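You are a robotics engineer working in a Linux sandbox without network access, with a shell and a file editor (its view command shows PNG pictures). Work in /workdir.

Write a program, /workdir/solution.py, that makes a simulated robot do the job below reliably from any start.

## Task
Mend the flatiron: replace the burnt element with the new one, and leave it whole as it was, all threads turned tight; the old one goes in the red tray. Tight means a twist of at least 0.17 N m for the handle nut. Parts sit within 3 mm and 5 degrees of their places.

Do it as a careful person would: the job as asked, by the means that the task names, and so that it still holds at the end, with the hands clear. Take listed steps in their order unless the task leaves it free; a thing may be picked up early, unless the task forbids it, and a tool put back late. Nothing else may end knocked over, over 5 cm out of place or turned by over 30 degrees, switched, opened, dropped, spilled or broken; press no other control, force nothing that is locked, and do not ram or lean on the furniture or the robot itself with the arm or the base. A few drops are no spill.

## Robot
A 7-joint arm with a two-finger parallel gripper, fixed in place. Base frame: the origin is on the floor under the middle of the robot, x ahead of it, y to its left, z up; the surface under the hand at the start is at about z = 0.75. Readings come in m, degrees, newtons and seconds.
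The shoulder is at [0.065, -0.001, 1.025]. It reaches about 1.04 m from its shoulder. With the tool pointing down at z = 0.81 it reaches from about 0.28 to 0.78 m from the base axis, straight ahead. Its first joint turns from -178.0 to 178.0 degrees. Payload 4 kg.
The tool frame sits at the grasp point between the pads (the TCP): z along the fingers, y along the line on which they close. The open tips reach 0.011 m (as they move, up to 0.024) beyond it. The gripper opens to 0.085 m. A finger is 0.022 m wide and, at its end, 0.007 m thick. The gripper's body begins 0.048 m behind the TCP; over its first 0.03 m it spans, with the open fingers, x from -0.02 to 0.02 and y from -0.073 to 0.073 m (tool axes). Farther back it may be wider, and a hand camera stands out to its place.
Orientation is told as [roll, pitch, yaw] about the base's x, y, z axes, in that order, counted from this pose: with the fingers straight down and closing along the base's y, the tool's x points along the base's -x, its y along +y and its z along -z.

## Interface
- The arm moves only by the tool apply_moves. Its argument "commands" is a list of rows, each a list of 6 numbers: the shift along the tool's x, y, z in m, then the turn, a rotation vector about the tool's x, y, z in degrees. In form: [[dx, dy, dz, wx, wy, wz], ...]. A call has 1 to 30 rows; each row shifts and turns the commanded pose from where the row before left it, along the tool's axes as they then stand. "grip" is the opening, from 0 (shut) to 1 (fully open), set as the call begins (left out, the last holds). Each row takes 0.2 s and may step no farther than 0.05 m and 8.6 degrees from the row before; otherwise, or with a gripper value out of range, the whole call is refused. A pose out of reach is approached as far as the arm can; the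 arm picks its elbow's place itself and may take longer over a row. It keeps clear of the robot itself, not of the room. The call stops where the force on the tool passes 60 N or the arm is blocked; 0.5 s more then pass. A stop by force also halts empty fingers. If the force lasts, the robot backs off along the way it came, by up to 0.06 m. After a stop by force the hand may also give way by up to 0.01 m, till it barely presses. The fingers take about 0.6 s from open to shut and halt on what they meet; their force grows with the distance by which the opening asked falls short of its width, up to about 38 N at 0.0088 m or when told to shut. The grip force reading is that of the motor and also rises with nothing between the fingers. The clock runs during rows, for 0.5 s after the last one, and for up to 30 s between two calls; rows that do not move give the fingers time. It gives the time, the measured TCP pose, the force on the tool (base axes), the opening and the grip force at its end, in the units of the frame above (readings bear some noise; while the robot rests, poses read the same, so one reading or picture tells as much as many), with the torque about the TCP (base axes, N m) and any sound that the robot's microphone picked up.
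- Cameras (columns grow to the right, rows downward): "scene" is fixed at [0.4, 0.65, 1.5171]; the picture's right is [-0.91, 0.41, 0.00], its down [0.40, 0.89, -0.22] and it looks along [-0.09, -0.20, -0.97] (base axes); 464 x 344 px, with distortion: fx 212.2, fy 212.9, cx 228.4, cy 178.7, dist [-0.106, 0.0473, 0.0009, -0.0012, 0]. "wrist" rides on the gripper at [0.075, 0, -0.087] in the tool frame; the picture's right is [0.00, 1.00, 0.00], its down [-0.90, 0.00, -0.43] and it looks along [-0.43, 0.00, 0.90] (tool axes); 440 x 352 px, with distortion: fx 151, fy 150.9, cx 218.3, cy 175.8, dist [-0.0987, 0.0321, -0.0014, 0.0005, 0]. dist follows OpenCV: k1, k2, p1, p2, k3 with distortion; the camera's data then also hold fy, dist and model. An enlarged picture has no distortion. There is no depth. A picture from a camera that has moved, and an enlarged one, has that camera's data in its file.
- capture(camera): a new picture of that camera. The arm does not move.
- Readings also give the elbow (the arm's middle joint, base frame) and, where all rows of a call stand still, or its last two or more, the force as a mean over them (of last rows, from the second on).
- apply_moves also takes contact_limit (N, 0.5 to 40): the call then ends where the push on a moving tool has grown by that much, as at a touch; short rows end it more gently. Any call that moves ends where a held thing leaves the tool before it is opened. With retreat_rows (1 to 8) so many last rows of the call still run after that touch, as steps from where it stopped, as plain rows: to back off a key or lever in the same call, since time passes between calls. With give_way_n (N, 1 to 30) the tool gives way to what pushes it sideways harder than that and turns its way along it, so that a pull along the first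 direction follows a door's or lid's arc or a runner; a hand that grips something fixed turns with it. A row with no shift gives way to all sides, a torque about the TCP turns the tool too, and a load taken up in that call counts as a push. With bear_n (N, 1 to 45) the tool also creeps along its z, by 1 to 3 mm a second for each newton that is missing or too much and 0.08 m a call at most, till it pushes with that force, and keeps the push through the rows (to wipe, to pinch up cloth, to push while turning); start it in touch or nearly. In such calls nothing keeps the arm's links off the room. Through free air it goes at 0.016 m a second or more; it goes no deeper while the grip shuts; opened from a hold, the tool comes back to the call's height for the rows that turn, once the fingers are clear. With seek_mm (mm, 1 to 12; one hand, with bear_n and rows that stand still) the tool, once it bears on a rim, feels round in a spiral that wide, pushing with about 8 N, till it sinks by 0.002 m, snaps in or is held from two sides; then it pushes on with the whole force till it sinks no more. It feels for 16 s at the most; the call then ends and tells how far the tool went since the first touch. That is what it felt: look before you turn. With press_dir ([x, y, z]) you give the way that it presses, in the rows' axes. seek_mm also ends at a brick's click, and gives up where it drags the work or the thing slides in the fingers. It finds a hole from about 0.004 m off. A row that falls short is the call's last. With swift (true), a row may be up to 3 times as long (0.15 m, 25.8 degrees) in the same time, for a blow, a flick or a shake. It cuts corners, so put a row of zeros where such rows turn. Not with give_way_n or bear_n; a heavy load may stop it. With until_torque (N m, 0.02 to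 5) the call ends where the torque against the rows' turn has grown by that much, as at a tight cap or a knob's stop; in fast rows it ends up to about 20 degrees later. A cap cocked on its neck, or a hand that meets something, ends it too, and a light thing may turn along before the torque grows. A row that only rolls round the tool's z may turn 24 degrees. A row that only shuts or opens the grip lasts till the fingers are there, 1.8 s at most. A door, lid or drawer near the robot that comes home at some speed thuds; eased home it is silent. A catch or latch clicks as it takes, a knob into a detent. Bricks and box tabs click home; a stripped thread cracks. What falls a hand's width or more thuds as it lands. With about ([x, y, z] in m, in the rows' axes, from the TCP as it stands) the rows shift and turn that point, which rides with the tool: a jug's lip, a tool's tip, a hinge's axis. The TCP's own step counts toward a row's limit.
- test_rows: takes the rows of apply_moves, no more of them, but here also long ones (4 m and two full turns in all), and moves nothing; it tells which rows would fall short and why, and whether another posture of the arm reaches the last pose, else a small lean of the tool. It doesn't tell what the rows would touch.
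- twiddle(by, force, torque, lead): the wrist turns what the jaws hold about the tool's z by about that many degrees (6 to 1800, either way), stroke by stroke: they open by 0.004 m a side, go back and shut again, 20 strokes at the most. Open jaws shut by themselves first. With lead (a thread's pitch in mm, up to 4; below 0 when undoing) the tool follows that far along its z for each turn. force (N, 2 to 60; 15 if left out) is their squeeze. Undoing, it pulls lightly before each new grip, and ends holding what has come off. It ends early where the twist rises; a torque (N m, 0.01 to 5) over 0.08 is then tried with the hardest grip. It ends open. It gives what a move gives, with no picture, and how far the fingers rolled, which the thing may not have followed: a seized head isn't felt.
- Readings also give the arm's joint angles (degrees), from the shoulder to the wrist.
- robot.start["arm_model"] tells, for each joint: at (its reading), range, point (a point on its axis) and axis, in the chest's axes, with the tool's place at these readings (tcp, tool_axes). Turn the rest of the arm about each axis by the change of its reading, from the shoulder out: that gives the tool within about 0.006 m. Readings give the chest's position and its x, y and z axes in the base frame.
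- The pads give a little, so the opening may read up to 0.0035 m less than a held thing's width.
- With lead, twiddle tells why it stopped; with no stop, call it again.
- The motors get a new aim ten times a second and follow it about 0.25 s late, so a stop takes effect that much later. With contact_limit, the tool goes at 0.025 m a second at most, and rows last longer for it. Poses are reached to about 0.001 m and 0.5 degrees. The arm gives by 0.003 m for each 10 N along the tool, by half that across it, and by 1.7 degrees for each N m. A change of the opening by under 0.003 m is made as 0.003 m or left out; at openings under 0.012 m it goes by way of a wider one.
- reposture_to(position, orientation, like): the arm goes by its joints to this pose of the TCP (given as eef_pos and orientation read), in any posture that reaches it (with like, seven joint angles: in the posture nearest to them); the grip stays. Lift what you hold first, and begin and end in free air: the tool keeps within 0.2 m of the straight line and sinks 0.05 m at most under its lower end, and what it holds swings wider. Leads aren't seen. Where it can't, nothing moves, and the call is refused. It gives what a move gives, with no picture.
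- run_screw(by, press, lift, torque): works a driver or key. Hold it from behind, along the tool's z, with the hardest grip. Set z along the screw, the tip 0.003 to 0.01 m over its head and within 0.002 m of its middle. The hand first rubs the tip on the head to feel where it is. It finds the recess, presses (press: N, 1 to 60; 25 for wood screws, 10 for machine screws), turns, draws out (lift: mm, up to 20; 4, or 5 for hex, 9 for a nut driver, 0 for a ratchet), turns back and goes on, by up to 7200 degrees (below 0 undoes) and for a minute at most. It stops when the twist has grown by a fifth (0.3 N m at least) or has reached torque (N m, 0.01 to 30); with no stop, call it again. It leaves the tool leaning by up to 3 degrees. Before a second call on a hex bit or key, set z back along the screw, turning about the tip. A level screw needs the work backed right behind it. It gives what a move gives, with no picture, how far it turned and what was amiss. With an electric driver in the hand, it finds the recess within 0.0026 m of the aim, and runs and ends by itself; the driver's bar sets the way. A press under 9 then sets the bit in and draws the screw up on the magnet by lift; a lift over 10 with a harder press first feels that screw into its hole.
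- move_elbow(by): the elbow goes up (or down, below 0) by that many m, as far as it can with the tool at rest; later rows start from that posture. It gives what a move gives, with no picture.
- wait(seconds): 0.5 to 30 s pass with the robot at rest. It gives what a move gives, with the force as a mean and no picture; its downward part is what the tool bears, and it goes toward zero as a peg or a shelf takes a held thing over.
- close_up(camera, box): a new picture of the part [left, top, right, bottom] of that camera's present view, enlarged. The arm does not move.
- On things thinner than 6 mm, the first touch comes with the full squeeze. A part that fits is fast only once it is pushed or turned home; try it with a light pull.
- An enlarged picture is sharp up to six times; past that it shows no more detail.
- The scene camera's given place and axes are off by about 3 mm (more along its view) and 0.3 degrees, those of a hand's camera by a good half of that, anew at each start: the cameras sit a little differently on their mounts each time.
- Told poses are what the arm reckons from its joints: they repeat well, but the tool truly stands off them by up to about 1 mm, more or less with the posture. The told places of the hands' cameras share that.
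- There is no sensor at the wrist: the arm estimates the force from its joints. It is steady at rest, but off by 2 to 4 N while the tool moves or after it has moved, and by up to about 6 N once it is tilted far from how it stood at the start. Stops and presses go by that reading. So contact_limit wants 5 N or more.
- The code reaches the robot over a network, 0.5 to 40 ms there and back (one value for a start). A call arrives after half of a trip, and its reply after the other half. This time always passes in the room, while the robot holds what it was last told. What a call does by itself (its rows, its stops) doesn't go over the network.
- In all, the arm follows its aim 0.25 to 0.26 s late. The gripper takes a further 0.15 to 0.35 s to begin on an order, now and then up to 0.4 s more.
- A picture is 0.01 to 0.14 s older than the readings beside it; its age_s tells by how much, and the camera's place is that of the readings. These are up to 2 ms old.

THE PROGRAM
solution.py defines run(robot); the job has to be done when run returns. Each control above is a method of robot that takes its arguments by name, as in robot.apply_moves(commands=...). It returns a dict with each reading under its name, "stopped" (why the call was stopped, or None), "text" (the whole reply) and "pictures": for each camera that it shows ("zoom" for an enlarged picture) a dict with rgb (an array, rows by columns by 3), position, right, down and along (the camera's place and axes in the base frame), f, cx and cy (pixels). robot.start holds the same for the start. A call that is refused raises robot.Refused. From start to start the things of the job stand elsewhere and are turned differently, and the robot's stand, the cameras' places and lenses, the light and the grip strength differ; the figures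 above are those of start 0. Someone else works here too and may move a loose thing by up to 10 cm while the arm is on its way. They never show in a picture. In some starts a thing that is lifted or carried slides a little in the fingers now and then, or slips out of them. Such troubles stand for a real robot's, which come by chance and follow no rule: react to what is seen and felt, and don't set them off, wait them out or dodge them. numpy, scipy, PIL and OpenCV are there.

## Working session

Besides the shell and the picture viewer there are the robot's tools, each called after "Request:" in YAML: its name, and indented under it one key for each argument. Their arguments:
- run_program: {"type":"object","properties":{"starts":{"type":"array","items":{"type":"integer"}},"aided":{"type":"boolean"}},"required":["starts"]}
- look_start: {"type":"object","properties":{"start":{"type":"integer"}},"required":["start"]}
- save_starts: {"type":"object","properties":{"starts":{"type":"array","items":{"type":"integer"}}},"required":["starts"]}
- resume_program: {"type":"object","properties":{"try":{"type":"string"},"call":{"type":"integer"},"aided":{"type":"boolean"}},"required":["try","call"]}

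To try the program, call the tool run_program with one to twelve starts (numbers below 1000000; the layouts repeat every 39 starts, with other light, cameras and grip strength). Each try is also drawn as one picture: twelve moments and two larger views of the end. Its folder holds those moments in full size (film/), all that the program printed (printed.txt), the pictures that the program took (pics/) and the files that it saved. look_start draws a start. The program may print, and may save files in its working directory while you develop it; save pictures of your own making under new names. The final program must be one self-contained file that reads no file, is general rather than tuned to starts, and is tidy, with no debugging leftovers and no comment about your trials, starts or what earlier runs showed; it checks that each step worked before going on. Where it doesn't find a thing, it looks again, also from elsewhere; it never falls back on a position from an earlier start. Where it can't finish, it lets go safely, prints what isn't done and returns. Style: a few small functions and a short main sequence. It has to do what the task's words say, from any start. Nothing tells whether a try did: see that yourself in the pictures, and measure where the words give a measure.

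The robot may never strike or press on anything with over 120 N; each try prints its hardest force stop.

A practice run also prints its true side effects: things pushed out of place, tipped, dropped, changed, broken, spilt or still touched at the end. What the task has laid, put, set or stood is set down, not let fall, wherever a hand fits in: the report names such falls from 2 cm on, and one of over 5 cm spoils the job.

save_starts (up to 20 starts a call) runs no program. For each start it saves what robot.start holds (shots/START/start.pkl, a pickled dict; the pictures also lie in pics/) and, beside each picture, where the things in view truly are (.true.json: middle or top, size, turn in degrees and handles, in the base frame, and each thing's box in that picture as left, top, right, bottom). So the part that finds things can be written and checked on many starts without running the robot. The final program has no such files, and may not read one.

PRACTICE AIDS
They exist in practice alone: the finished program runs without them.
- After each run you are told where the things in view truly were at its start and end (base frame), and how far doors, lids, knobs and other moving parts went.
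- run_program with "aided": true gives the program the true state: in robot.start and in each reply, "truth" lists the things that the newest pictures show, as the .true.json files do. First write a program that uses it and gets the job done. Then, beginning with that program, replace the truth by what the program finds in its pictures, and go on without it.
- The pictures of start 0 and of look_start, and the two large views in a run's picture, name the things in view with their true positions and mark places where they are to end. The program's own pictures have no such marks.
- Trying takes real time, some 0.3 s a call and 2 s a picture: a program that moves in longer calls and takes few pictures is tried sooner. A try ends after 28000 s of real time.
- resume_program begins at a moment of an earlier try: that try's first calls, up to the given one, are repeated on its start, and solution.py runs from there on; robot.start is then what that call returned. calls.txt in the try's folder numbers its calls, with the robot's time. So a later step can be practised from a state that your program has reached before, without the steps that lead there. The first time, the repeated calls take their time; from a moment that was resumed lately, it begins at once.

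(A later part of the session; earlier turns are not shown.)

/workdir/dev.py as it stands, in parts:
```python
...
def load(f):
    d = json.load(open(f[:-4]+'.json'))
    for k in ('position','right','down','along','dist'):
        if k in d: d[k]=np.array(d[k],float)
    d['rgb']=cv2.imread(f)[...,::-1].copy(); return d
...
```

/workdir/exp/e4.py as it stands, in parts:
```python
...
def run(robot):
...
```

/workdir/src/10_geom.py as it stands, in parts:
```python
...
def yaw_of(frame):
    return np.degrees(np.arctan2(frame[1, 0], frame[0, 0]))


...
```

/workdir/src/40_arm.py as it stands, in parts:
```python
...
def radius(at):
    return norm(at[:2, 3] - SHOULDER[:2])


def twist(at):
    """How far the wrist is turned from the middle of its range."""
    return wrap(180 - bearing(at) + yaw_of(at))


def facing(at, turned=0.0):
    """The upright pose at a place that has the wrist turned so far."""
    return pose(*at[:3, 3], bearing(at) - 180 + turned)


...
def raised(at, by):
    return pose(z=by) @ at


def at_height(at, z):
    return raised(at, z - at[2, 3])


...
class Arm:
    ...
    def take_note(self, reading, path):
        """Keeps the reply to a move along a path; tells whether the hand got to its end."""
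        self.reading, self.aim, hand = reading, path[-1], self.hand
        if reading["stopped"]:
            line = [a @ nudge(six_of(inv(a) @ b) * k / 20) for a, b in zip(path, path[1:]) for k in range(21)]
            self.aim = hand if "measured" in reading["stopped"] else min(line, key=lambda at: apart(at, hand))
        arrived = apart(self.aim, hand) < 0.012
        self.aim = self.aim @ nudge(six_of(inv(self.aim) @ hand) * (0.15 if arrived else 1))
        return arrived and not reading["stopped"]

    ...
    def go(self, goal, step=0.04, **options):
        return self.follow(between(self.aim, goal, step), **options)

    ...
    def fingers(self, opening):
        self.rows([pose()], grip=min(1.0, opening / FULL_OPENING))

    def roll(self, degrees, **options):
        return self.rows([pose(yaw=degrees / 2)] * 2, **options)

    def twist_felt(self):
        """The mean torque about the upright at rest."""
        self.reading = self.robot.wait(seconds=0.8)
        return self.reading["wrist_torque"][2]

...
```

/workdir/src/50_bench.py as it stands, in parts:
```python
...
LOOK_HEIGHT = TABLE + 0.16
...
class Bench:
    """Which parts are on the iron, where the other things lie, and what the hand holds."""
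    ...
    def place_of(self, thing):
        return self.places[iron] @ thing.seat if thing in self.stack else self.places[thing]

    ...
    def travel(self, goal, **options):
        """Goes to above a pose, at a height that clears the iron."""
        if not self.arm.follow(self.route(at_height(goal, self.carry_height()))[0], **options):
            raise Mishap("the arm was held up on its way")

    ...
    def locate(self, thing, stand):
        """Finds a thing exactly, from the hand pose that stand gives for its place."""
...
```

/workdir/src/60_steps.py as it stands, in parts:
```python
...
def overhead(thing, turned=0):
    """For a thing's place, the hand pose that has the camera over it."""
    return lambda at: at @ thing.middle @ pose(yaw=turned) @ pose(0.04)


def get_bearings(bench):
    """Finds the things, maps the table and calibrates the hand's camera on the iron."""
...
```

```bash
cd /workdir && cat exp/debug.py exp/e4.py build.py; head -c 5000 runs/018_start59/moves.txt
```

```text
# ==== diagnostics (practice only)
import time, functools, traceback, pickle
np.set_printoptions(suppress=True, linewidth=200)
D = dict(arm=None, truth={}, t0=time.time())
def _mm(a, b): return ' '.join('%.1f' % x for x in six_of(inv(a) @ b) * [1e3, 1e3, 1e3, 1, 1, 1])
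def _p(a): return 'None' if a is None else '(%.4f %.4f %.4f y%.1f t%.1f)' % (*a[:3, 3], yaw_of(a), tilt_of(a))
def _now(): return '%6.1f #%d' % (D['arm'].reading['clock'], D['n']) if D['arm'] else ''
class _Robot:
    def __init__(s, r): s._r = r; s.start = r.start; s.Refused = r.Refused; D['n'] = 0
    def __getattr__(s, name):
        f = getattr(s._r, name)
        def call(**kw):
            r = f(**kw); D['n'] += 1
            if r.get('truth'): D['truth'] = r['truth']
            if 'eef_pos' in r:
                o = {k: v for k, v in kw.items() if k not in ('commands', 'position', 'orientation', 'like')}
                line = '%s #%d %s n%d %s p%s o%s F%s M%s w%s q3 %s q7 %s %s %s' % (r['clock'], D['n'], name, len(kw.get('commands', [])), o, r['eef_pos'], r['orientation'], r['force'], r['wrist_torque'], r['opening'], r['joint angles'][2], r['joint angles'][6], r['stopped'] or '', r.get('sound', ''))
                D['log'].write(line + '\n')
                if r.get('sound') or (r['stopped'] and 'contact_limit' not in kw) or 'left' in str(r['stopped']): print('   !!', line)
            else: D['log'].write('#%d %s %s\n' % (D['n'], name, kw))
            D['log'].flush()
            return r
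        return call
def _wrap(owner, name, after=None, before=None):
    f = owner[name] if isinstance(owner, dict) else getattr(owner, name)
    @functools.wraps(f)
    def g(*a, **k):
        if before: before(*a, **k)
        r = f(*a, **k)
        if after: after(r, *a, **k)
        return r
    if isinstance(owner, dict): owner[name] = g
    else: setattr(owner, name, g)
G = globals()
def _fit(r, views, shape, start, freedom=FLAT, reach=0.005, **k):
    if reach >= 0.008: return
    kind = [n for n, v in G.items() if v is freedom and n.isupper()]
    print(_now(), '     fit', kind, 'score %.2f' % r[1], 'moved', _mm(start, r[0]), _p(r[0]), 'mount ' + _mm(np.eye(4), r[2]) if k else '')
    D['fits'].append((D['n'], kind, start, r[0], r[1], D['arm'].mount, D['arm'].opening, D['bench'].held and D['bench'].held.name, D['bench'].hold, [p.name for p in D['bench'].stack]))
_wrap(G, 'fit', _fit)
_wrap(Bench, '__init__', lambda r, s, robot: D.update(arm=s.arm, bench=s))
_wrap(Bench, 'search', lambda r, s, t, *a, **k: print(_now(), '  search', t.name, _p(r)))
_wrap(Bench, 'check_hold', lambda r, s: print(_now(), '  hold', s.held.name, _mm(inv(s.held.grip), s.hold), s.arm.opening))
_wrap(Arm, 'twist_felt', lambda r, s: print(_now(), '     Mz', r, s.opening, 'z', s.reading['eef_pos'][2], 'F', s.reading['force']))
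_wrap(G, 'lower', lambda r, *a: print(_now(), '  lowered: over %.1f' % (r * 1e3), D['arm'].reading['force'], bool(D['arm'].reading['stopped'])))
_wrap(Mishap, '__init__', lambda r, s, *a: print(_now(), 'MISHAP', a, [(t['name'], t.get('centre'), t.get('yaw'), t.get('tilt')) for t in D['truth']]))
for _n in ('pick_up', 'set_down', 'put_on', 'unscrew', 'screw_on'):
    _wrap(G, _n, before=lambda b, *a, n=_n, **k: print(_now(), n.upper(), *[x.name if isinstance(x, Thing) else _p(x) for x in a], b.held and b.held.name, 'real %.0f' % (time.time() - D['t0'])))
_run = run
def run(robot):
    import sys, io
    D['log'] = open('moves.txt', 'w'); D['fits'] = []
    out = sys.stdout; sys.stdout = f = open('log.txt', 'w', buffering=1)
    try: _run(_Robot(robot))
    except Exception: traceback.print_exc(file=f)
    finally:
        sys.stdout = out; f.close()
        b = D.get('bench')
        pickle.dump(dict(fits=D['fits'], table=b and b.table and vars(b.table) | {'grid': vars(b.table.grid)}), open('state.pkl', 'wb'))
        L = open('log.txt').read().splitlines()
        for l in [l for l in L[:-3] if 'MISHAP' in l or '!!' in l][:6] + L[-3:]: print(l[:230])
import pickle
def run(robot):
    bench = Bench(robot); arm = bench.arm
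    get_bearings(bench)
    print('mount', (six_of(arm.mount)*[1e3,1e3,1e3,1,1,1]).round(1))
    out = {}
    def truth(r, at):
        n = min([t for t in r['truth'] if t['name']=='handle nut'], key=lambda t: norm(np.array(t['centre'][:2])-at[:2,3]))
        s = [t for t in r['truth'] if t['name'] in ('iron soleplate','iron handle')][0]
        return n['yaw'], s['yaw'], n['centre']
    bench.locate(iron, overhead(iron))
    goal = bench.places[iron] @ iron.grip
    bench.travel(goal, grip=0.47); arm.go(raised(goal, .025)); arm.go(goal, step=.005, contact_limit=8); arm.fingers(0)
    L = []
    def rec(tag): L.append((tag, ((arm.hand-arm.aim)[:3,3]*1e3).round(1).tolist(), round(1e3*(arm.hand[2,3]-goal[2,3]),1), arm.reading['force'], arm.reading['orientation'][:2], [(t['foot_top_z'][0],t['tilt']) for t in arm.reading['truth'] if 'sole' in t['name']], arm.reading['stopped']))
    rec('grip')
    for z in (.01,.02,.03):
        arm.go(raised(goal, z), step=.003); rec('up')
    arm.rows([pose()]*5); rec('still')
    bench.held, bench.hold = iron, inv(iron.grip)
    try: bench.check_hold(); L.append((six_of(iron.grip@bench.hold)*[1e3,1e3,1e3,1,1,1]).round(1).tolist())
    except Mishap as e: L.append(str(e))
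    arm.go(raised(goal, -.005), step=.002, contact_limit=6); rec('down')
    arm.go(raised(goal, -.005), step=.002, contact_limit=6); rec('down')
    arm.go(goal, step=.002); rec('down')
    let_go(bench)
    out['lift'] = L
    for nut in nuts:
        bench.locate(iron, overhead(iron))
        goal = facing(bench.place_of(nut) @ nut.grip, -100)
        if radius(goal) > .7: continue
        bench.travel(goal, grip=0.47); arm.go(raised(goal, .025)); arm.go(goal, step=.005, contact_limit=8)
        rows = []
        def rec(tag): rows.append((tag, *truth(arm.reading, goal), arm.reading['orientation'][2], arm.reading['wrist_torque'], arm.reading['force'], arm.opening, arm.reading['eef_pos'], arm.reading['finger_force']))
        rec('open'); arm.fingers(0); rec('shut')
        arm.roll(200); rec('undone'); arm.roll(-120); rec('back')
        arm.fingers(.036)
        for k in range(4): arm.twist_felt(); rec('base')
        arm.roll(80); arm.fingers(0); rec('shut')
        for k in range(36): arm.roll(-4.5); rec('step')
        for k in range(4): arm.twist_felt(); rec('held')
        arm.fingers(.036)
        for k in range(4): arm.twist_felt(); rec('base')
        arm.go(at_height(arm.aim, LOOK_HEIGHT))
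        out[nut.name] = rows
    pickle.dump(out, open('e4.pkl','wb'))
import sys, glob
# build.py            -> final file;  build.py dbg -> with diagnostics;  build.py file -> experiment in place of main
files = sorted(glob.glob('/workdir/src/*.py'))
if sys.argv[1:] == ['dbg']: files.append('/workdir/exp/debug.py')
elif sys.argv[1:]: files = files[:-1] + sys.argv[1:]
open('/workdir/solution.py','w').write(''.join(open(f).read() for f in files).rstrip()+'\n')
3.7 #1 apply_moves n3 {} p[0.517, 0.0053, 1.1502] o[0.1, -0.1, -0.2] F[-1.3, -0.6, -1.2] M[0.08, -0.08, -0.02] w0.0851 q3 -65.4 q7 156.8  
12.4 #2 reposture_to n0 {} p[0.5033, -0.0051, 1.15] o[0.0, 9.8, 179.3] F[-0.7, -0.3, -1.4] M[0.0, -0.13, 0.08] w0.0851 q3 -17.6 q7 -3.5  
#3 close_up {'camera': 'wrist', 'box': [70, 0, 370, 239]}
13.1 #4 apply_moves n1 {} p[0.5033, -0.0051, 1.15] o[0.0, 9.8, 179.3] F[-0.6, -0.5, -1.3] M[0.02, -0.12, 0.09] w0.0851 q3 -17.7 q7 -3.5  
15.4 #5 reposture_to n0 {} p[0.4391, 0.2313, 1.1501] o[0.4, 9.9, -148.6] F[-0.9, -1.6, 0.0] M[0.15, -0.18, 0.08] w0.0851 q3 -11.7 q7 -2.4  
#6 close_up {'camera': 'wrist', 'box': [70, 0, 370, 239]}
16.1 #7 apply_moves n1 {} p[0.4392, 0.231, 1.1499] o[0.3, 9.9, -148.6] F[-1.0, -1.5, 0.1] M[0.14, -0.19, 0.09] w0.0851 q3 -11.7 q7 -2.4  
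18.2 #8 reposture_to n0 {} p[0.2585, 0.3972, 1.1502] o[-0.1, 9.9, -116.6] F[-0.4, -1.1, 1.3] M[0.15, -0.11, 0.02] w0.0851 q3 -11.2 q7 -2.0  
#9 close_up {'camera': 'wrist', 'box': [70, 0, 370, 239]}
27.0 #10 apply_moves n19 {} p[0.4773, 0.2816, 0.9108] o[-0.1, 0.1, 163.6] F[-0.9, -0.7, -0.5] M[0.08, -0.15, 0.02] w0.0851 q3 8.3 q7 -45.8  
#11 close_up {'camera': 'wrist', 'box': [138, 63, 288, 183]}
30.1 #12 apply_moves n12 {} p[0.498, 0.2345, 0.91] o[0.1, 0.0, -121.1] F[-0.9, -0.2, -0.2] M[-0.02, -0.16, -0.02] w0.0851 q3 -10.9 q7 25.0  
#13 close_up {'camera': 'wrist', 'box': [118, 40, 317, 199]}
33.1 #14 apply_moves n12 {} p[0.5428, 0.2397, 0.9093] o[0.1, -0.1, -46.1] F[-1.6, -1.4, 0.1] M[0.08, -0.24, -0.08] w0.0851 q3 -29.5 q7 91.9  
#15 close_up {'camera': 'wrist', 'box': [148, 62, 299, 182]}
36.4 #16 apply_moves n12 {} p[0.4923, 0.23, 0.9102] o[0.0, 0.1, -121.2] F[-0.9, -0.5, -2.5] M[0.2, -0.18, 0.0] w0.0851 q3 -11.5 q7 24.9  
#17 close_up {'camera': 'wrist', 'box': [119, 40, 317, 199]}
41.6 #18 apply_moves n19 {'grip': 0.4764705882352941} p[0.5461, 0.3153, 0.9099] o[0.1, 0.2, 113.0] F[-0.8, -1.8, -0.6] M[0.25, -0.13, -0.17] w0.0403 q3 20.0 q7 -90.3  
42.3 #19 apply_moves n1 {} p[0.5458, 0.3149, 0.8912] o[0.1, 0.0, 113.1] F[-0.3, -0.4, -2.2] M[0.07, 0.04, -0.1] w0.0403 q3 19.6 q7 -89.7  
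43.8 #20 apply_moves n5 {'contact_limit': 8} p[0.5465, 0.315, 0.8672] o[0.0, -0.1, 113.0] F[-1.0, 0.5, 1.1] M[-0.07, -0.18, 0.07] w0.0403 q3 19.1 q7 -89.2  
44.9 #21 apply_moves n1 {'grip': 0.0} p[0.5465, 0.3149, 0.8672] o[0.1, -0.1, 113.0] F[-1.5, 0.3, 1.3] M[-0.07, -0.18, 0.06] w0.0248 q3 19.1 q7 -89.2  
48.4 #22 apply_moves n10 {} p[0.546, 0.315, 0.8671] o[0.1, -0.1, -47.1] F[-1.6, -0.7, -1.6] M[0.13, -0.08, 0.02] w0.0248 q3 -62.6 q7 67.4  
49.5 #23 apply_moves n1 {'grip': 0.4294117647058824} p[0.5461, 0.3151, 0.8673] o[0.1, -0.1, -47.1] F[-0.9, -0.8, -1.4] M[0.11, -0.04, 0.0] w0.0366 q3 -62.5 q7 67.5  
52.5 #24 apply_moves n10 {} p[0.5457, 0.3153, 0.867] o[-0.2, -0.1, 112.8] F[0.9, -0.1, 0.1] M[-0.03, 0.08, -0.04] w0.0366 q3 76.5 q7 -62.2  
#25 close_up {'camera': 'wrist', 'box': [163, 159, 273, 247]}
53.3 #26 apply_moves n1 {} p[0.5472, 0.3139, 0.8672] o[0.0, 0.1, 113.0] F[-0.5, 0.5, 0.4] M[-0.05, -0.07, -0.07] w0.0366 q3 76.4 q7 -62.2  
54.4 #27 apply_moves n1 {'grip': 0.0} p[0.5469, 0.3138, 0.8674] o[0.1, 0.1, 113.0] F[-1.6, 0.2, 0.8] M[-0.1, 0.02, -0.06] w0.0248 q3 76.3 q7 -62.2  
57.3 #28 apply_moves n10 {} p[0.5453, 0.3159, 0.867] o[0.3, 0.3, -46.8] F[-6.3, 2.3, -0.8] M[0.08, -0.27, -0.08] w0.0248 q3 -63.3 q7 67.5  
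59.3 #29 apply_moves n1 {'grip': 0.4294117647058824} p[0.5453, 0.3158, 0.8672] o[0.4, 0.3, -46.2] F[-1.7, 0.7, -1.6] M[-0.04, -0.28, -0.06] w0.0366 q3 -63.1 q7 68.1  
63.0 #30 apply_moves n10 {} p[0.5469, 0.3141, 0.8675] o[0.0, -0.1, 112.8] F[-0.3, -0.6, -0.9] M[0.16, -0.14, -0.12] w0.0366 q3 75.7 q7 -62.5  
#31 close_up {'camera': 'wrist', 'box': [163, 160, 273, 248]}
64.5 #32 apply_moves n1 {} p[0.5465, 0.3155, 0.8676] o[0.0, -0.1, 112.8] F[-1.9, -1.9, -0.1] M[0.38, -0.41, -0.08] w0.0366 q3 75.6 q7 -62.7  
65.8 #33 apply_moves n1 {'grip': 0.0} p[0.5465, 0.3155, 0.8676] o[0.0, -0.1, 112.8] F[-2.2, -1.9, -0.2] M[0.37, -0.43, -0.09] w0.0244 q3 75.6 q7 -62.7  
68.8 #34 apply_moves n10 {} p[0.5466, 0.3146, 0.8674] o[0.1, -0.3, -46.8] F[-7.0, -2.2, 0.1] M[0.08, -0.29, -0.02] w0.0244 q3 -63.1 q7 67.4  
70.3 #35 apply_moves n1 {'grip': 0.4294117647058824} p[0.5469, 0.3146, 0.8676] o[0.1, -0.3, -46.9] F[-2.0, -2.1, -1.2] M[0.31, -0.16, 0.01] w0.0363 q3 -62.9 q7 67.5  
73.4 #36 apply_moves n10 {} p[0.5467, 0.3159, 0.8678] o[0.0, 0.4, 112.9] F[-2.3, 1.1, -0.5] M[-0.14, -0.34, -0.02] w0.0363 q3 75.8 q7 -62.9  
#37 close_up {'camera': 'wrist', 'box': [163, 159, 273, 247]}
74.2 #38 apply_moves n1 {} p[0.548, 0.315, 0.8687] o[0.1, -0.3, 113.0] F[-0.5, -0.3, 0.3] M[0.08, -0.13, -0.05] w0.0363 q3 75.3 q7 -62.6  
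75.7 #39 apply_moves n1 {'grip': 0.0} p[0.5468, 0.3149, 0.869] o[0.3, -0.2, 113.0] F[-2.2, -1.5, 1.4] M[0.11, 0.0, -0.07] w0.0248 q3 75.3 q7 -62.7  
78.6 #40 apply_moves n10 {} p[0.5466, 0.3149, 0.8687] o[0.0, 0.1, -46.9] F[-6.0, -0.3, -0.6] M[0.15, -0.17, -0.02] w0.0248 q3 -63.5 q7 67.6  
80.6 #41 apply_moves n1
```

```bash
cd /workdir && python3 - <<'E'
p='src/40_arm.py'; s=open(p).read()
s=s.replace("""        self.reading, self.aim, hand = reading, path[-1], self.hand
""","""        self.reading, self.aim = reading, path[-1]
        hand = self.hand
""")
open(p,'w').write(s)
s=open('exp/e4.py').read()
s=s.replace("def run(robot):\n","def run(robot):\n    try: run2(robot)\n    except Exception as e:\n        import traceback; print(traceback.format_exc()[-600:])\ndef run2(robot):\n",1)
open('exp/e4.py','w').write(s)
E
python3 build.py exp/e4.py; python3 -c "import solution"
```

```text
(no output)
```

Request:
run_program:
  starts: [59]
  aided: true

```text
start 59: the program ran to its end; ended at 200 s after 153 calls; force stops 0; side effects: none; picture: runs/020_start59/film.png
truly, at the start (base frame, m): iron soleplate middle [0.516, 0.267, 0.799], turned -121.0 degrees; iron hood middle [0.516, 0.267, 0.782], turned -121.0 degrees; iron handle middle [0.521, 0.276, 0.814], turned -121.0 degrees; new element middle [0.345, 0.345, 0.76], turned 3.0 degrees; handle nut middle [0.545, 0.316, 0.846], turned -121.0 degrees; handle nut middle [0.498, 0.237, 0.846], turned -121.0 degrees; red tray top [0.716, 0.183, 0.754], turned 113.0 degrees; red tray middle [0.716, 0.183, 0.764], turned -67.0 degrees
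truly, at the end (base frame, m): iron soleplate middle [0.515, 0.267, 0.799], turned -122.0 degrees; iron hood middle [0.515, 0.268, 0.781], turned -122.0 degrees; iron handle middle [0.52, 0.277, 0.814], turned -122.0 degrees; new element middle [0.345, 0.345, 0.76], turned 3.0 degrees; handle nut middle [0.545, 0.316, 0.846], turned 157.0 degrees; handle nut middle [0.497, 0.238, 0.846], turned 158.0 degrees; red tray top [0.716, 0.183, 0.754], turned 113.0 degrees; red tray middle [0.716, 0.183, 0.764], turned -67.0 degrees; upturned basket middle [0.547, 0.61, 0.786], turned 150.0 degrees; air filter middle [0.75, 0.579, 0.817], turned -117.0 degrees
mount [2.1 0.7 1.3 0.  0.3 0.1]
```

```bash
cd /workdir && cat > t12.py <<'E'
import pickle,sys,glob,numpy as np
for f in sorted(sum([glob.glob(g+'/e4.pkl') for g in sys.argv[1:]],[])):
    o=pickle.load(open(f,'rb')); print(f)
    for l in o['lift']: print('  ',l)
    for k in ('rear nut','front nut'):
        if k not in o: continue
        print(k)
        r0=o[k][0]
        for r in o[k]:
            print('   %-7s nut %7.1f iron %6.1f hand %7.1f Mz %5.2f z %.4f w %.4f ff %s'%(r[0],(r[1]-r[2]+180)%360-180,r[2],r[4],r[5][2],r[8][2],r[7],r[9]), r[6])
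E
python3 t12.py runs/020_start59 | cut -c1-200
```

```text
runs/020_start59/e4.pkl
   ('grip', [0.3, 0.2, -0.5], np.float64(-0.7), [-0.8, 0.5, -0.7], [-0.1, -0.2], [(0.75, 0)], None)
   ('up', [-1.2, -0.9, -8.1], np.float64(0.5), [0.1, 1.2, -22.2], [-0.3, -0.9], [(0.75, 1)], None)
   ('up', [0.2, 0.4, 1.4], np.float64(21.7), [-0.3, 1.2, -21.9], [-0.2, -0.1], [(0.772, 0)], None)
   ('up', [0.5, 0.4, 1.3], np.float64(31.5), [-0.6, -0.2, -21.7], [-0.1, 0.0], [(0.782, 0)], None)
   ('still', [0.5, 0.3, 1.1], np.float64(31.5), [-0.4, -0.2, -21.8], [-0.1, 0.0], [(0.782, 0)], None)
   [-0.2, 0.2, 0.2, 0.5, 0.5, -0.1]
   ('down', [0.6, 1.1, -0.0], np.float64(-0.6), [0.0, 1.2, -14.9], [-0.1, -0.2], [(0.75, 0)], "stopped in row 18: the force on the tool changed by as much as was asked; the commanded pose now lies on 
   ('down', [0.1, 0.4, 0.1], np.float64(-0.5), [-1.2, 0.1, -17.1], [0.0, 0.2], [(0.75, 0)], "stopped in row 2: the force on the tool changed by as much as was asked; the commanded pose now lies on the
   ('down', [0.5, 0.7, -0.2], np.float64(-0.2), [-2.2, 0.0, -18.8], [-0.1, 0.1], [(0.75, 0)], None)
rear nut
   open    nut     0.0 iron -121.0 hand   113.0 Mz -0.03 z 0.8679 w 0.0411 ff 0.0 [-0.5, 0.0, -0.1]
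   shut    nut     0.0 iron -121.0 hand   113.0 Mz -0.08 z 0.8679 w 0.0248 ff 39.8 [-2.8, -0.2, 0.0]
   undone  nut  -160.0 iron -121.0 hand   -47.1 Mz  0.11 z 0.8677 w 0.0248 ff 39.9 [-4.3, -4.1, -1.8]
   back    nut    81.0 iron -121.0 hand  -166.7 Mz -0.05 z 0.8680 w 0.0248 ff 39.5 [-3.4, -1.5, 0.2]
   base    nut    81.0 iron -121.0 hand  -167.0 Mz -0.13 z 0.8675 w 0.0366 ff 0.1 [0.3, -0.2, -0.8]
   base    nut    81.0 iron -121.0 hand  -167.0 Mz -0.14 z 0.8675 w 0.0366 ff 0.1 [0.4, -0.2, -0.5]
   base    nut    81.0 iron -121.0 hand  -167.0 Mz -0.13 z 0.8675 w 0.0366 ff 0.0 [0.4, -0.1, -0.6]
   base    nut    81.0 iron -121.0 hand  -167.0 Mz -0.13 z 0.8675 w 0.0366 ff 0.0 [0.4, -0.1, -0.4]
   shut    nut    81.0 iron -121.0 hand   -87.0 Mz  0.00 z 0.8678 w 0.0244 ff 40.4 [-1.5, -0.1, -0.3]
   step    nut    76.0 iron -121.0 hand   -91.6 Mz -0.01 z 0.8678 w 0.0244 ff 40.0 [-1.0, -0.9, -1.2]
   step    nut    72.0 iron -121.0 hand   -96.1 Mz -0.05 z 0.8678 w 0.0244 ff 39.8 [-0.8, -1.3, -1.4]
   step    nut    67.0 iron -121.0 hand  -100.6 Mz -0.03 z 0.8678 w 0.0244 ff 40.1 [-0.1, -1.1, -0.2]
   step    nut    63.0 iron -121.0 hand  -105.0 Mz  0.02 z 0.8678 w 0.0244 ff 39.5 [0.6, -0.6, -1.0]
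   step    nut    58.0 iron -121.0 hand  -109.7 Mz -0.03 z 0.8678 w 0.0244 ff 40.0 [-0.3, -0.9, 0.5]
   step    nut    54.0 iron -121.0 hand  -113.9 Mz -0.08 z 0.8678 w 0.0244 ff 39.8 [-2.1, -1.1, -0.2]
   step    nut    49.0 iron -121.0 hand  -118.7 Mz -0.08 z 0.8678 w 0.0244 ff 40.2 [-1.9, -0.7, -0.4]
   step    nut    45.0 iron -121.0 hand  -123.1 Mz -0.06 z 0.8678 w 0.0244 ff 39.8 [0.0, -1.8, -0.8]
   step    nut    40.0 iron -121.0 hand  -127.4 Mz -0.07 z 0.8678 w 0.0244 ff 40.2 [-1.5, -1.3, -1.2]
   step    nut    36.0 iron -121.0 hand  -132.0 Mz -0.10 z 0.8678 w 0.0244 ff 39.6 [-0.5, 0.5, -1.6]
   step    nut    31.0 iron -121.0 hand  -136.5 Mz -0.10 z 0.8678 w 0.0244 ff 39.9 [0.8, -0.3, -1.0]
   step    nut    27.0 iron -121.0 hand  -140.9 Mz -0.07 z 0.8677 w 0.0244 ff 39.8 [-0.7, -0.5, -1.5]
   step    nut    22.0 iron -121.0 hand  -145.6 Mz -0.13 z 0.8677 w 0.0244 ff 39.6 [0.5, 1.8, 0.0]
   step    nut    18.0 iron -121.0 hand  -149.9 Mz -0.04 z 0.8677 w 0.0244 ff 40.0 [-0.7, 0.4, -1.1]
   step    nut    13.0 iron -121.0 hand  -154.5 Mz -0.06 z 0.8677 w 0.0244 ff 39.9 [-0.9, -0.1, -1.8]
   step    nut     9.0 iron -121.0 hand  -158.9 Mz -0.08 z 0.8677 w 0.0244 ff 39.9 [-0.3, 1.4, 0.0]
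   step    nut     4.0 iron -121.0 hand  -163.3 Mz  0.01 z 0.8677 w 0.0244 ff 39.5 [-1.9, 2.2, 0.2]
   step    nut     0.0 iron -121.0 hand  -167.8 Mz  0.03 z 0.8677 w 0.0244 ff 40.0 [-0.2, 1.2, 0.3]
   step    nut    -5.0 iron -121.0 hand  -172.5 Mz  0.07 z 0.8677 w 0.0244 ff 40.1 [-0.5, 0.2, 0.5]
   step    nut    -9.0 iron -121.0 hand  -177.1 Mz -0.02 z 0.8677 w 0.0244 ff 39.6 [-0.3, 0.4, -1.9]
   step    nut   -14.0 iron -121.0 hand   178.4 Mz  0.09 z 0.8677 w 0.0244 ff 39.6 [-0.7, 0.6, -0.7]
   step    nut   -18.0 iron -121.0 hand   174.2 Mz  0.14 z 0.8677 w 0.0244 ff 39.6 [0.0, -0.5, -1.7]
   step    nut   -23.0 iron -121.0 hand   169.7 Mz  0.10 z 0.8677 w 0.0244 ff 39.9 [-1.3, -1.1, 0.7]
   step    nut   -27.0 iron -121.0 hand   165.0 Mz  0.09 z 0.8677 w 0.0244 ff 39.6 [-0.3, -1.0, -0.6]
   step    nut   -32.0 iron -121.0 hand   160.7 Mz  0.15 z 0.8677 w 0.0244 ff 39.8 [1.2, -0.4, -0.2]
   step    nut   -36.0 iron -121.0 hand   156.2 Mz  0.09 z 0.8677 w 0.0244 ff 39.9 [-2.2, -2.2, 0.2]
   step    nut   -41.0 iron -121.0 hand   151.4 Mz  0.10 z 0.8676 w 0.0244 ff 39.5 [-0.5, -0.6, 0.4]
   step    nut   -45.0 iron -121.0 hand   147.1 Mz  0.08 z 0.8676 w 0.0244 ff 39.6 [-1.8, -2.2, -1.4]
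   step    nut   -50.0 iron -121.0 hand   142.4 Mz  0.03 z 0.8676 w 0.0244 ff 39.6 [-0.3, -0.4, -2.2]
   step    nut   -54.0 iron -121.0 hand   138.2 Mz -0.08 z 0.8676 w 0.0244 ff 40.1 [-1.0, 0.1, -0.7]
   step    nut   -59.0 iron -121.0 hand   133.6 Mz  0.01 z 0.8676 w 0.0244 ff 40.1 [-1.0, -1.5, -1.7]
   step    nut   -63.0 iron -121.0 hand   129.1 Mz  0.11 z 0.8676 w 0.0244 ff 39.7 [-3.4, -0.8, -2.2]
   step    nut   -67.0 iron -121.0 hand   124.8 Mz  0.18 z 0.8676 w 0.0244 ff 39.3 [-2.2, -0.7, -1.2]
   step    nut   -72.0 iron -121.0 hand   120.1 Mz  0.21 z 0.8676 w 0.0244 ff 39.7 [-3.9, -3.1, 1.3]
   step    nut   -76.0 iron -121.0 hand   115.7 Mz  0.13 z 0.8676 w 0.0244 ff 39.3 [-2.9, -3.5, -1.0]
   step    nut   -81.0 iron -121.0 hand   111.4 Mz  0.13 z 0.8676 w 0.0244 ff 40.1 [-3.9, -4.1, -0.7]
   held    nut   -81.0 iron -121.0 hand   111.1 Mz -0.01 z 0.8676 w 0.0244 ff 40.0 [-4.0, -4.2, -0.9]
   held    nut   -81.0 iron -121.0 hand   111.1 Mz -0.05 z 0.8676 w 0.0244 ff 40.2 [-4.3, -4.5, -0.6]
   held    nut   -81.0 iron -121.0 hand   111.1 Mz -0.06 z 0.8676 w 0.0244 ff 40.3 [-4.0, -4.6, -1.6]
   held    nut   -81.0 iron -121.0 hand   111.1 Mz -0.04 z 0.8676 w 0.0244 ff 39.8 [-2.8, -4.1, -2.0]
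   base    nut   -81.0 iron -121.0 hand   110.9 Mz -0.13 z 0.8680 w 0.0363 ff 0.0 [-1.7, -1.0, -1.2]
   base    nut   -81.0 iron -121.0 hand   110.9 Mz -0.12 z 0.8680 w 0.0363 ff 0.1 [-1.7, -1.0, -1.0]
   base    nut   -81.0 iron -121.0 hand   110.9 Mz -0.12 z 0.8680 w 0.0363 ff 0.1 [-1.6, -1.0, -1.1]
   base    nut   -81.0 iron -121.0 hand   110.9 Mz -0.12 z 0.8680 w 0.0363 ff 0.0 [-1.5, -0.9, -1.1]
front nut
   open    nut     0.0 iron -121.0 hand   108.2 Mz -0.02 z 0.8680 w 0.0403 ff 0.2 [-0.6, -1.0, -2.5]
   shut    nut     0.0 iron -121.0 hand   108.2 Mz -0.05 z 0.8693 w 0.0244 ff 39.7 [0.9, 0.5, -0.6]
   undone  nut  -159.0 iron -121.0 hand   -51.3 Mz -0.04 z 0.8693 w 0.0244 ff 39.7 [3.6, 0.0, 2.6]
   back    nut    82.0 iron -121.0 hand  -171.6 Mz -0.12 z 0.8694 w 0.0244 ff 39.9 [1.0, -2.1, 1.8]
   base    nut    82.0 iron -121.0 hand  -171.7 Mz -0.12 z 0.8686 w 0.0363 ff 0.0 [-1.7, 0.4, -0.1]
   base    nut    82.0 iron -121.0 hand  -171.7 Mz -0.12 z 0.8686 w 0.0363 ff 0.1 [-1.9, 0.3, -0.1]
   base    nut    82.0 iron -121.0 hand  -171.7 Mz -0.13 z 0.8686 w 0.0363 ff 0.0 [-1.8, 0.3, -0.1]
   base    nut    82.0 iron -121.0 hand  -171.7 Mz -0.12 z 0.8686 w 0.0363 ff 0.1 [-1.9, 0.2, -0.2]
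   shut    nut    82.0 iron -121.0 hand   -91.6 Mz -0.03 z 0.8688 w 0.0248 ff 39.7 [0.3, -0.8, -0.6]
   step    nut    77.0 iron -121.0 hand   -96.2 Mz -0.11 z 0.8687 w 0.0248 ff 39.8 [1.8, -1.6, -1.5]
   step    nut    73.0 iron -121.0 hand  -100.4 Mz -0.05 z 0.8687 w 0.0248 ff 39.7 [2.2, -0.6, -1.1]
   step    nut    68.0 iron -121.0 hand  -105.1 Mz -0.06 z 0.8687 w 0.0248 ff 40.0 [4.1, -2.7, -0.8]
   step    nut    63.0 iron -121.0 hand  -109.9 Mz -0.06 z 0.8687 w 0.0248 ff 39.8 [3.8, -3.3, -0.8]
   step    nut    59.0 iron -121.0 hand  -114.4 Mz -0.11 z 0.8687 w 0.0248 ff 40.0 [3.3, -1.9, -1.0]
   step    nut    54.0 iron -121.0 hand  -118.7 Mz -0.08 z 0.8687 w 0.0248 ff 39.8 [4.0, 0.1, -2.2]
   step    nut    50.0 iron -121.0 hand  -123.2 Mz -0.09 z 0.8687 w 0.0248 ff 39.6 [4.1, 0.0, -2.1]
   step    nut    45.0 iron -121.0 hand  -127.6 Mz -0.15 z 0.8687 w 0.0248 ff 39.8 [3.9, -1.1, -1.1]
   step    nut    41.0 iron -121.0 hand  -132.2 Mz -0.01 z 0.8687 w 0.0248 ff 39.2 [3.2, -2.0, -1.2]
   step    nut    36.0 iron -121.0 hand  -136.7 Mz  0.01 z 0.8687 w 0.0248 ff 39.9 [2.6, -1.6, -1.5]
   step    nut    32.0 iron -121.0 hand  -141.2 Mz  0.06 z 0.8687 w 0.0248 ff 40.2 [2.3, 0.5, -1.5]
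   step    nut    27.0 iron -121.0 hand  -145.7 Mz  0.16 z 0.8687 w 0.0248 ff 39.7 [3.4, -0.2, -2.1]
   step    nut    23.0 iron -121.0 hand  -150.1 Mz  0.14 z 0.8687 w 0.0248 ff 39.9 [3.0, -1.2, -2.1]
   step    nut    18.0 iron -121.0 hand  -154.9 Mz  0.17 z 0.8687 w 0.0248 ff 39.7 [2.6, -1.0, 0.2]
   step    nut    14.0 iron -121.0 hand  -158.9 Mz  0.09 z 0.8687 w 0.0248 ff 39.9 [3.9, 0.2, -0.8]
   step    nut     9.0 iron -121.0 hand  -163.8 Mz  0.09 z 0.8687 w 0.0248 ff 39.8 [3.6, -0.3, -0.6]
   step    nut     5.0 iron -121.0 hand  -167.8 Mz  0.07 z 0.8687 w 0.0248 ff 39.9 [1.8, 0.7, -0.8]
   step    nut     0.0 iron -121.0 hand  -172.4 Mz -0.06 z 0.8686 w 0.0248 ff 40.2 [3.2, -0.7, 0.1]
   step    nut    -4.0 iron -121.0 hand  -176.9 Mz  0.00 z 0.8686 w 0.0248 ff 40.0 [2.0, -0.9, -0.8]
   step    nut    -9.0 iron -121.0 hand   178.4 Mz  0.06 z 0.8686 w 0.0248 ff 39.8 [1.2, -0.4, -0.7]
   step    nut   -14.0 iron -121.0 hand   173.9 Mz  0.02 z 0.8686 w 0.0248 ff 40.2 [1.2, -2.1, -1.3]
   step    nut   -18.0 iron -121.0 hand   169.5 Mz  0.05 z 0.8686 w 0.0248 ff 39.7 [1.0, -2.9, -0.8]
   step    nut   -22.0 iron -121.0 hand   165.0 Mz  0.06 z 0.8686 w 0.0248 ff 39.4 [3.5, -1.3, -0.1]
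   step    nut   -27.0 iron -121.0 hand   160.7 Mz  0.07 z 0.8686 w 0.0248 ff 40.3 [2.3, 0.7, -2.1]
   step    nut   -31.0 iron -121.0 hand   156.0 Mz  0.02 z 0.8686 w 0.0248 ff 39.3 [2.8, 0.2, -0.3]
   step    nut   -36.0 iron -121.0 hand   151.7 Mz  0.10 z 0.8686 w 0.0248 ff 39.7 [2.4, 0.1, -0.4]
   step    nut   -40.0 iron -121.0 hand   147.0 Mz  0.19 z 0.8686 w 0.0248 ff 39.7 [2.6, 0.3, -0.5]
   step    nut   -45.0 iron -121.0 hand   142.6 Mz  0.16 z 0.8686 w 0.0248 ff 39.4 [-0.6, 0.9, 0.3]
   step    nut   -49.0 iron -121.0 hand   138.3 Mz  0.17 z 0.8686 w 0.0248 ff 40.2 [0.8, -0.4, 0.2]
   step    nut   -54.0 iron -121.0 hand   133.6 Mz  0.09 z 0.8686 w 0.0248 ff 40.1 [-1.8, -2.2, 1.8]
   step    nut   -57.0 iron -122.0 hand   129.1 Mz  0.14 z 0.8686 w 0.0248 ff 39.7 [1.2, -0.8, 0.2]
   step    nut   -62.0 iron -122.0 hand   124.5 Mz  0.13 z 0.8686 w 0.0248 ff 40.2 [-0.9, -2.1, 1.6]
   step    nut   -66.0 iron -122.0 hand   120.2 Mz  0.20 z 0.8686 w 0.0248 ff 39.5 [-1.6, -1.6, 1.4]
   step    nut   -71.0 iron -122.0 hand   115.7 Mz  0.10 z 0.8686 w 0.0248 ff 40.5 [-1.4, -1.2, -0.7]
   step    nut   -75.0 iron -122.0 hand   111.3 Mz  0.15 z 0.8686 w 0.0248 ff 40.0 [-1.5, 0.3, 0.2]
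   step    nut   -79.0 iron -122.0 hand   106.9 Mz  0.21 z 0.8685 w 0.0248 ff 39.6 [-1.6, -0.7, 2.1]
   held    nut   -79.0 iron -122.0 hand   106.7 Mz  0.06 z 0.8685 w 0.0248 ff 39.8 [-2.0, -0.4, 2.3]
   held    nut   -79.0 iron -122.0 hand   106.6 Mz  0.04 z 0.8685 w 0.0248 ff 39.5 [-1.9, -0.4, 2.4]
   held    nut   -80.0 iron -122.0 hand   106.6 Mz  0.04 z 0.8685 w 0.0248 ff 39.6 [-0.8, 0.3, 0.7]
   held    nut   -80.0 iron -122.0 hand   106.6 Mz  0.04 z 0.8685 w 0.0248 ff 39.6 [-0.2, 0.3, 0.7]
   base    nut   -80.0 iron -122.0 hand   106.1 Mz -0.05 z 0.8685 w 0.0363 ff 0.0 [-1.1, 0.3, 0.8]
   base    nut   -80.0 iron -122.0 hand   106.1 Mz -0.05 z 0.8685 w 0.0363 ff 0.1 [-1.1, 0.3, 0.7]
   base    nut   -80.0 iron -122.0 hand   106.1 Mz -0.05 z 0.8685 w 0.0363 ff 0.0 [-1.0, 0.2, 0.8]
   base    nut   -80.0 iron -122.0 hand   106.1 Mz -0.04 z 0.8685 w 0.0363 ff 0.0 [-0.9, 0.4, 0.7]
```

```bash
cd /workdir && grep -n "SCREW_ON" -A48 runs/018_start59/log.txt | grep -v "fit" | cut -c1-140 | tail -62; cat exp/e2.py exp/e3.py
```

```text
157- 594.1 #388      Mz -0.04 0.0244 z 0.8723 F [0.0, -1.3, 3.2]
158- 596.5 #390      Mz -0.03 0.0363 z 0.8713 F [-2.1, -0.8, 0.0]
160- 605.8 #396      Mz -0.01 0.0244 z 0.8709 F [0.4, -2.2, -1.3]
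161- 608.2 #398      Mz 0.01 0.0363 z 0.8709 F [-2.0, -0.2, -1.5]
163- 617.4 #404      Mz -0.09 0.0248 z 0.8712 F [-0.7, -2.4, 2.1]
164- 619.8 #406      Mz -0.08 0.0366 z 0.87 F [-2.6, 0.1, 0.2]
166- 629.0 #412      Mz -0.15 0.0244 z 0.87 F [1.6, 2.1, -0.2]
167- 631.4 #414      Mz -0.06 0.0363 z 0.8697 F [-2.3, 2.5, -1.5]
169- 640.5 #420      Mz -0.07 0.0244 z 0.8701 F [2.7, 0.5, 0.6]
170- 642.9 #422      Mz -0.07 0.0363 z 0.869 F [-1.2, 1.2, -1.0]
172- 652.1 #428      Mz -0.02 0.0248 z 0.8692 F [-2.7, -5.1, 0.9]
173- 654.9 #430      Mz -0.05 0.0366 z 0.8692 F [-1.4, 0.2, -1.0]
175- 664.1 #436      Mz 0.0 0.0244 z 0.8692 F [-0.2, -1.7, 0.5]
176- 666.5 #438      Mz 0.05 0.0363 z 0.8682 F [-2.5, -1.1, -1.3]
178- 676.6 #444      Mz 0.07 0.0248 z 0.8677 F [-1.3, -2.3, 0.3]
179- 679.5 #446      Mz 0.05 0.0363 z 0.8677 F [-2.9, 1.2, -1.5]
181- 688.5 #452      Mz 0.06 0.0248 z 0.8668 F [-0.4, -2.7, -1.9]
182- 690.9 #454      Mz 0.03 0.0366 z 0.8668 F [-1.8, 0.7, -2.2]
184- 700.1 #460      Mz 0.09 0.0244 z 0.8669 F [2.1, -2.0, 0.2]
185- 702.5 #462      Mz -0.03 0.0363 z 0.8664 F [-0.9, -0.7, -1.1]
187-   !! 710.3 #467 apply_moves n10 {'until_torque': 0.5} p[0.5405, 0.3094, 0.8661] o[0.1, -0.2, -143.5] F[-2.9, -2.2, -1.6] M[-0.15, -0.51
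188- 711.6 #468      Mz -0.16 0.0244 z 0.8661 F [-3.6, -2.3, -1.6]
189- 714.2 #470      Mz -0.08 0.0363 z 0.8664 F [-1.9, 0.2, -1.9]
191-   !! 718.8 #475 apply_moves n10 {'until_torque': 0.5} p[0.5405, 0.3135, 0.866] o[0.1, 0.1, -62.8] F[0.5, -0.6, 0.1] M[0.1, 0.0, -0.18] 
192- 720.1 #476      Mz -0.01 0.0241 z 0.866 F [1.1, -1.0, 0.1]
193- 722.7 #478      Mz 0.05 0.0363 z 0.866 F [0.1, -0.9, -0.2]
195- 731.1 #484      Mz 0.13 0.0244 z 0.8663 F [-0.2, 0.9, 2.4]
196- 733.5 #486      Mz -0.11 0.0363 z 0.8656 F [-0.7, -1.7, -0.2]
198- 751.5 #498   search iron (0.5214 0.2689 0.7498 y-116.6 t0.1)
201- 757.7 #500 PICK_UP front nut None real 1079
--
211: 780.9 #516 SCREW_ON front nut front nut real 1111
212- 785.5 #518      Mz -0.07 0.0248 z 0.8717 F [-3.9, -1.3, -0.3]
213- 788.0 #520      Mz 0.02 0.0366 z 0.8718 F [-1.6, -1.4, 0.0]
215- 796.9 #526      Mz 0.03 0.0244 z 0.8715 F [1.7, -3.6, -1.3]
216- 799.3 #528      Mz 0.0 0.0363 z 0.8715 F [-1.6, -1.9, 0.0]
218- 808.4 #534      Mz 0.01 0.0248 z 0.8716 F [-1.8, -3.1, 2.2]
219- 810.8 #536      Mz 0.01 0.0366 z 0.8706 F [-1.0, 0.7, 0.7]
221- 819.8 #542      Mz -0.04 0.0248 z 0.8702 F [-3.3, -5.7, -0.4]
222- 822.6 #544      Mz -0.01 0.0366 z 0.8702 F [-1.3, -1.2, -0.4]
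224- 831.8 #550      Mz -0.05 0.0244 z 0.8697 F [-1.0, -4.4, 1.8]
225- 834.0 #552      Mz -0.11 0.0363 z 0.8697 F [-0.1, -1.5, 1.0]
227- 842.9 #558      Mz 0.06 0.0248 z 0.8699 F [-1.2, -4.9, -1.0]
228- 845.6 #560      Mz 0.03 0.0363 z 0.8699 F [1.3, -0.8, -2.1]
230- 854.4 #566      Mz -0.05 0.0248 z 0.8686 F [-6.4, -5.8, 0.7]
231- 857.2 #568      Mz -0.07 0.0366 z 0.8686 F [-2.3, 0.1, 0.0]
233- 866.2 #574      Mz 0.02 0.0244 z 0.8693 F [1.7, -0.4, 3.4]
234- 868.6 #576      Mz 0.05 0.0363 z 0.8681 F [-1.2, 0.5, 1.0]
236- 877.7 #582      Mz -0.11 0.0248 z 0.8684 F [-1.7, -3.0, 2.3]
237- 880.1 #584      Mz -0.05 0.0363 z 0.8673 F [-1.2, -0.7, 0.1]
239- 889.1 #590      Mz -0.03 0.0248 z 0.8682 F [-2.6, -4.9, 2.8]
240- 891.7 #592      Mz -0.02 0.0366 z 0.8682 F [-1.4, -1.1, 0.0]
242- 900.8 #598      Mz 0.18 0.0244 z 0.8666 F [-1.8, -3.6, 1.2]
243- 903.2 #600      Mz 0.07 0.0363 z 0.8667 F [0.2, -1.7, 1.0]
245- 913.7 #606      Mz -0.08 0.0244 z 0.8671 F [-5.1, -5.3, 2.2]
246- 916.6 #608      Mz -0.04 0.0363 z 0.8671 F [-0.8, -2.2, -0.5]
248-   !! 926.0 #613 apply_moves n10 {'until_torque': 0.5} p[0.4781, 0.2328, 0.8663] o[-0.2, 0.2, 136.8] F[-0.9, -3.6, 3.3] M[0.27, -0.49, -
249- 927.3 #614      Mz -0.09 0.0248 z 0.8663 F [-1.2, -4.8, 5.0]
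250- 929.7 #616      Mz 0.05 0.0366 z 0.8662 F [-3.3, -3.1, 1.7]
252- 938.9 #622      Mz 0.16 0.0244 z 0.8639 F [-1.1, 0.4, 0.1]
253- 941.5 #624      Mz -0.12 0.0359 z 0.8648 F [-1.0, -0.5, 1.0]
255- 960.0 #636   search iron (0.5168 0.2295 0.7496 y167.3 t0.1)
import pickle, time
def run(robot):
    arm = Arm(robot); T={}; data={}
    def err(goal): return ' '.join('%5.1f'%x for x in six_of(inv(goal)@arm.hand)*[1e3,1e3,1e3,1,1,1])
    def brief(tag, goal=None):
        r=arm.reading
        print(tag, r['clock'], r['joint angles'], '' if goal is None else err(goal), r['stopped'])
    arm.go(at_height(arm.hand,1.15))
    g=polar(bearing(arm.hand),0.45,1.15)
    try:
        arm.reading=robot.reposture_to(position=g[:3,3].tolist(),orientation=[0,0,float(yaw_of(g))],like=[float(bearing(g)),20,0,70,0,90,0]); brief('repo',g)
    except robot.Refused as e: print('refused',e)
    for az in (20,50,80):
        g=polar(az,0.53,1.15)@nudge(np.r_[0,0,0,0,12,0]); arm.go(g); brief('survey',g); arm.look()
    arm.go(polar(30,0.5,1.1)); arm.go(polar(-25,0.5,1.1))
    rr=[0.5,0.6,0.68][int(robot.start['eef_pos'][2]*1e4)%3]; print('r',rr)
    base=polar(-25,rr,0.885); arm.go(base)
    for tw in (150,170,179.5,0,-170,-179.5):
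        g=facing(base,tw); arm.go(g); brief('tw %s'%tw,g)
        if abs(tw)>175:
            print(arm.reading['text'][:200].replace('\n',' | '))
            g=raised(g,-0.09); arm.go(g); brief('  down',g); g=raised(g,0.09); arm.go(g); brief('  up',g)
    g=facing(base,20); arm.go(g); brief('back',g)
    for k in range(8):
        g=raised(g,-0.008); arm.rows([pose(z=-0.008)]); print('open loop',err(g))
    arm.go(raised(g,0.064)); g=raised(g,0.064)
    for k in range(8):
        g=raised(g,-0.008); arm.go(g); print('closed loop',err(g))
    g=arm.hand
    for k in range(8):
        arm.rows([pose(0.0004)]); print('x steps',err(g))
    for k in range(8):
        arm.rows([pose(0,0.0004)]); print('y steps',err(g))
    for k in range(3):
        arm.reading=robot.wait(seconds=1); print('wait',err(g))
import pickle, time, json
def run(robot):
    arm = Arm(robot); T={}
    def note():
        for t in arm.reading.get('truth') or []: T[t['name']]=t
    note()
    h=T.get('iron handle'); az=bearing(pose(*h['centre'])) if h else 45
    arm.go(at_height(arm.hand,1.15))
    for d in sorted((-35,0,35), reverse=bearing(arm.hand)>az):
        g=polar(az+d,0.53,1.15)@nudge(np.r_[0,0,0,0,12,0]); ok=arm.swing(g); arm.picture([80,0,355,220])
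        print(ok,arm.reading['clock'],arm.reading['joint angles'][2],end=' | ')
```

```bash
cd /workdir && cat > exp/e5.py <<'E'
import pickle
def run(robot):
    try: run2(robot)
    except Exception as e:
        import traceback; print(traceback.format_exc()[-400:])
def run2(robot):
    bench = Bench(robot); arm = bench.arm
    get_bearings(bench)
    out = {}
    def truth(r, at):
        n = min([t for t in r['truth'] if t['name']=='handle nut'], key=lambda t: norm(np.array(t['centre'][:2])-at[:2,3]))
        s = [t for t in r['truth'] if t['name'] in ('iron soleplate','iron handle')][0]
        return n['yaw'], s['yaw'], n['centre']
    for nut in nuts:
        bench.locate(iron, overhead(iron))
        goal = facing(bench.place_of(nut) @ nut.grip, -100)
        if radius(goal) > .7: continue
        bench.travel(goal, grip=0.47); arm.go(raised(goal, .025)); arm.go(goal, step=.005, contact_limit=8)
        rows = []
        def rec(tag): rows.append((tag, *truth(arm.reading, goal), arm.reading['orientation'][2], arm.reading['wrist_torque'], arm.reading['force'], arm.opening, arm.reading['eef_pos'], arm.reading['finger_force'], yaw_of(arm.aim), arm.reading.get('sound')))
        rec('open'); arm.fingers(0); rec('shut')
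        for k in range(10): arm.roll(6); rec('undo')
        arm.roll(140); rec('undone'); arm.roll(-160); rec('back')
        for stroke in range(2):
            arm.fingers(.036); arm.twist_felt(); rec('base')
            arm.roll(100-twist(arm.aim)); arm.twist_felt(); rec('base'); arm.fingers(0); rec('shut')
            for k in range(33): arm.roll(-6); rec('step')
        arm.fingers(.036); arm.twist_felt(); rec('base')
        arm.go(at_height(arm.aim, LOOK_HEIGHT))
        out[nut.name] = rows
    pickle.dump(out, open('e4.pkl','wb'))
E
python3 build.py exp/e5.py; python3 -c "import solution"
```

```text
(no output)
```

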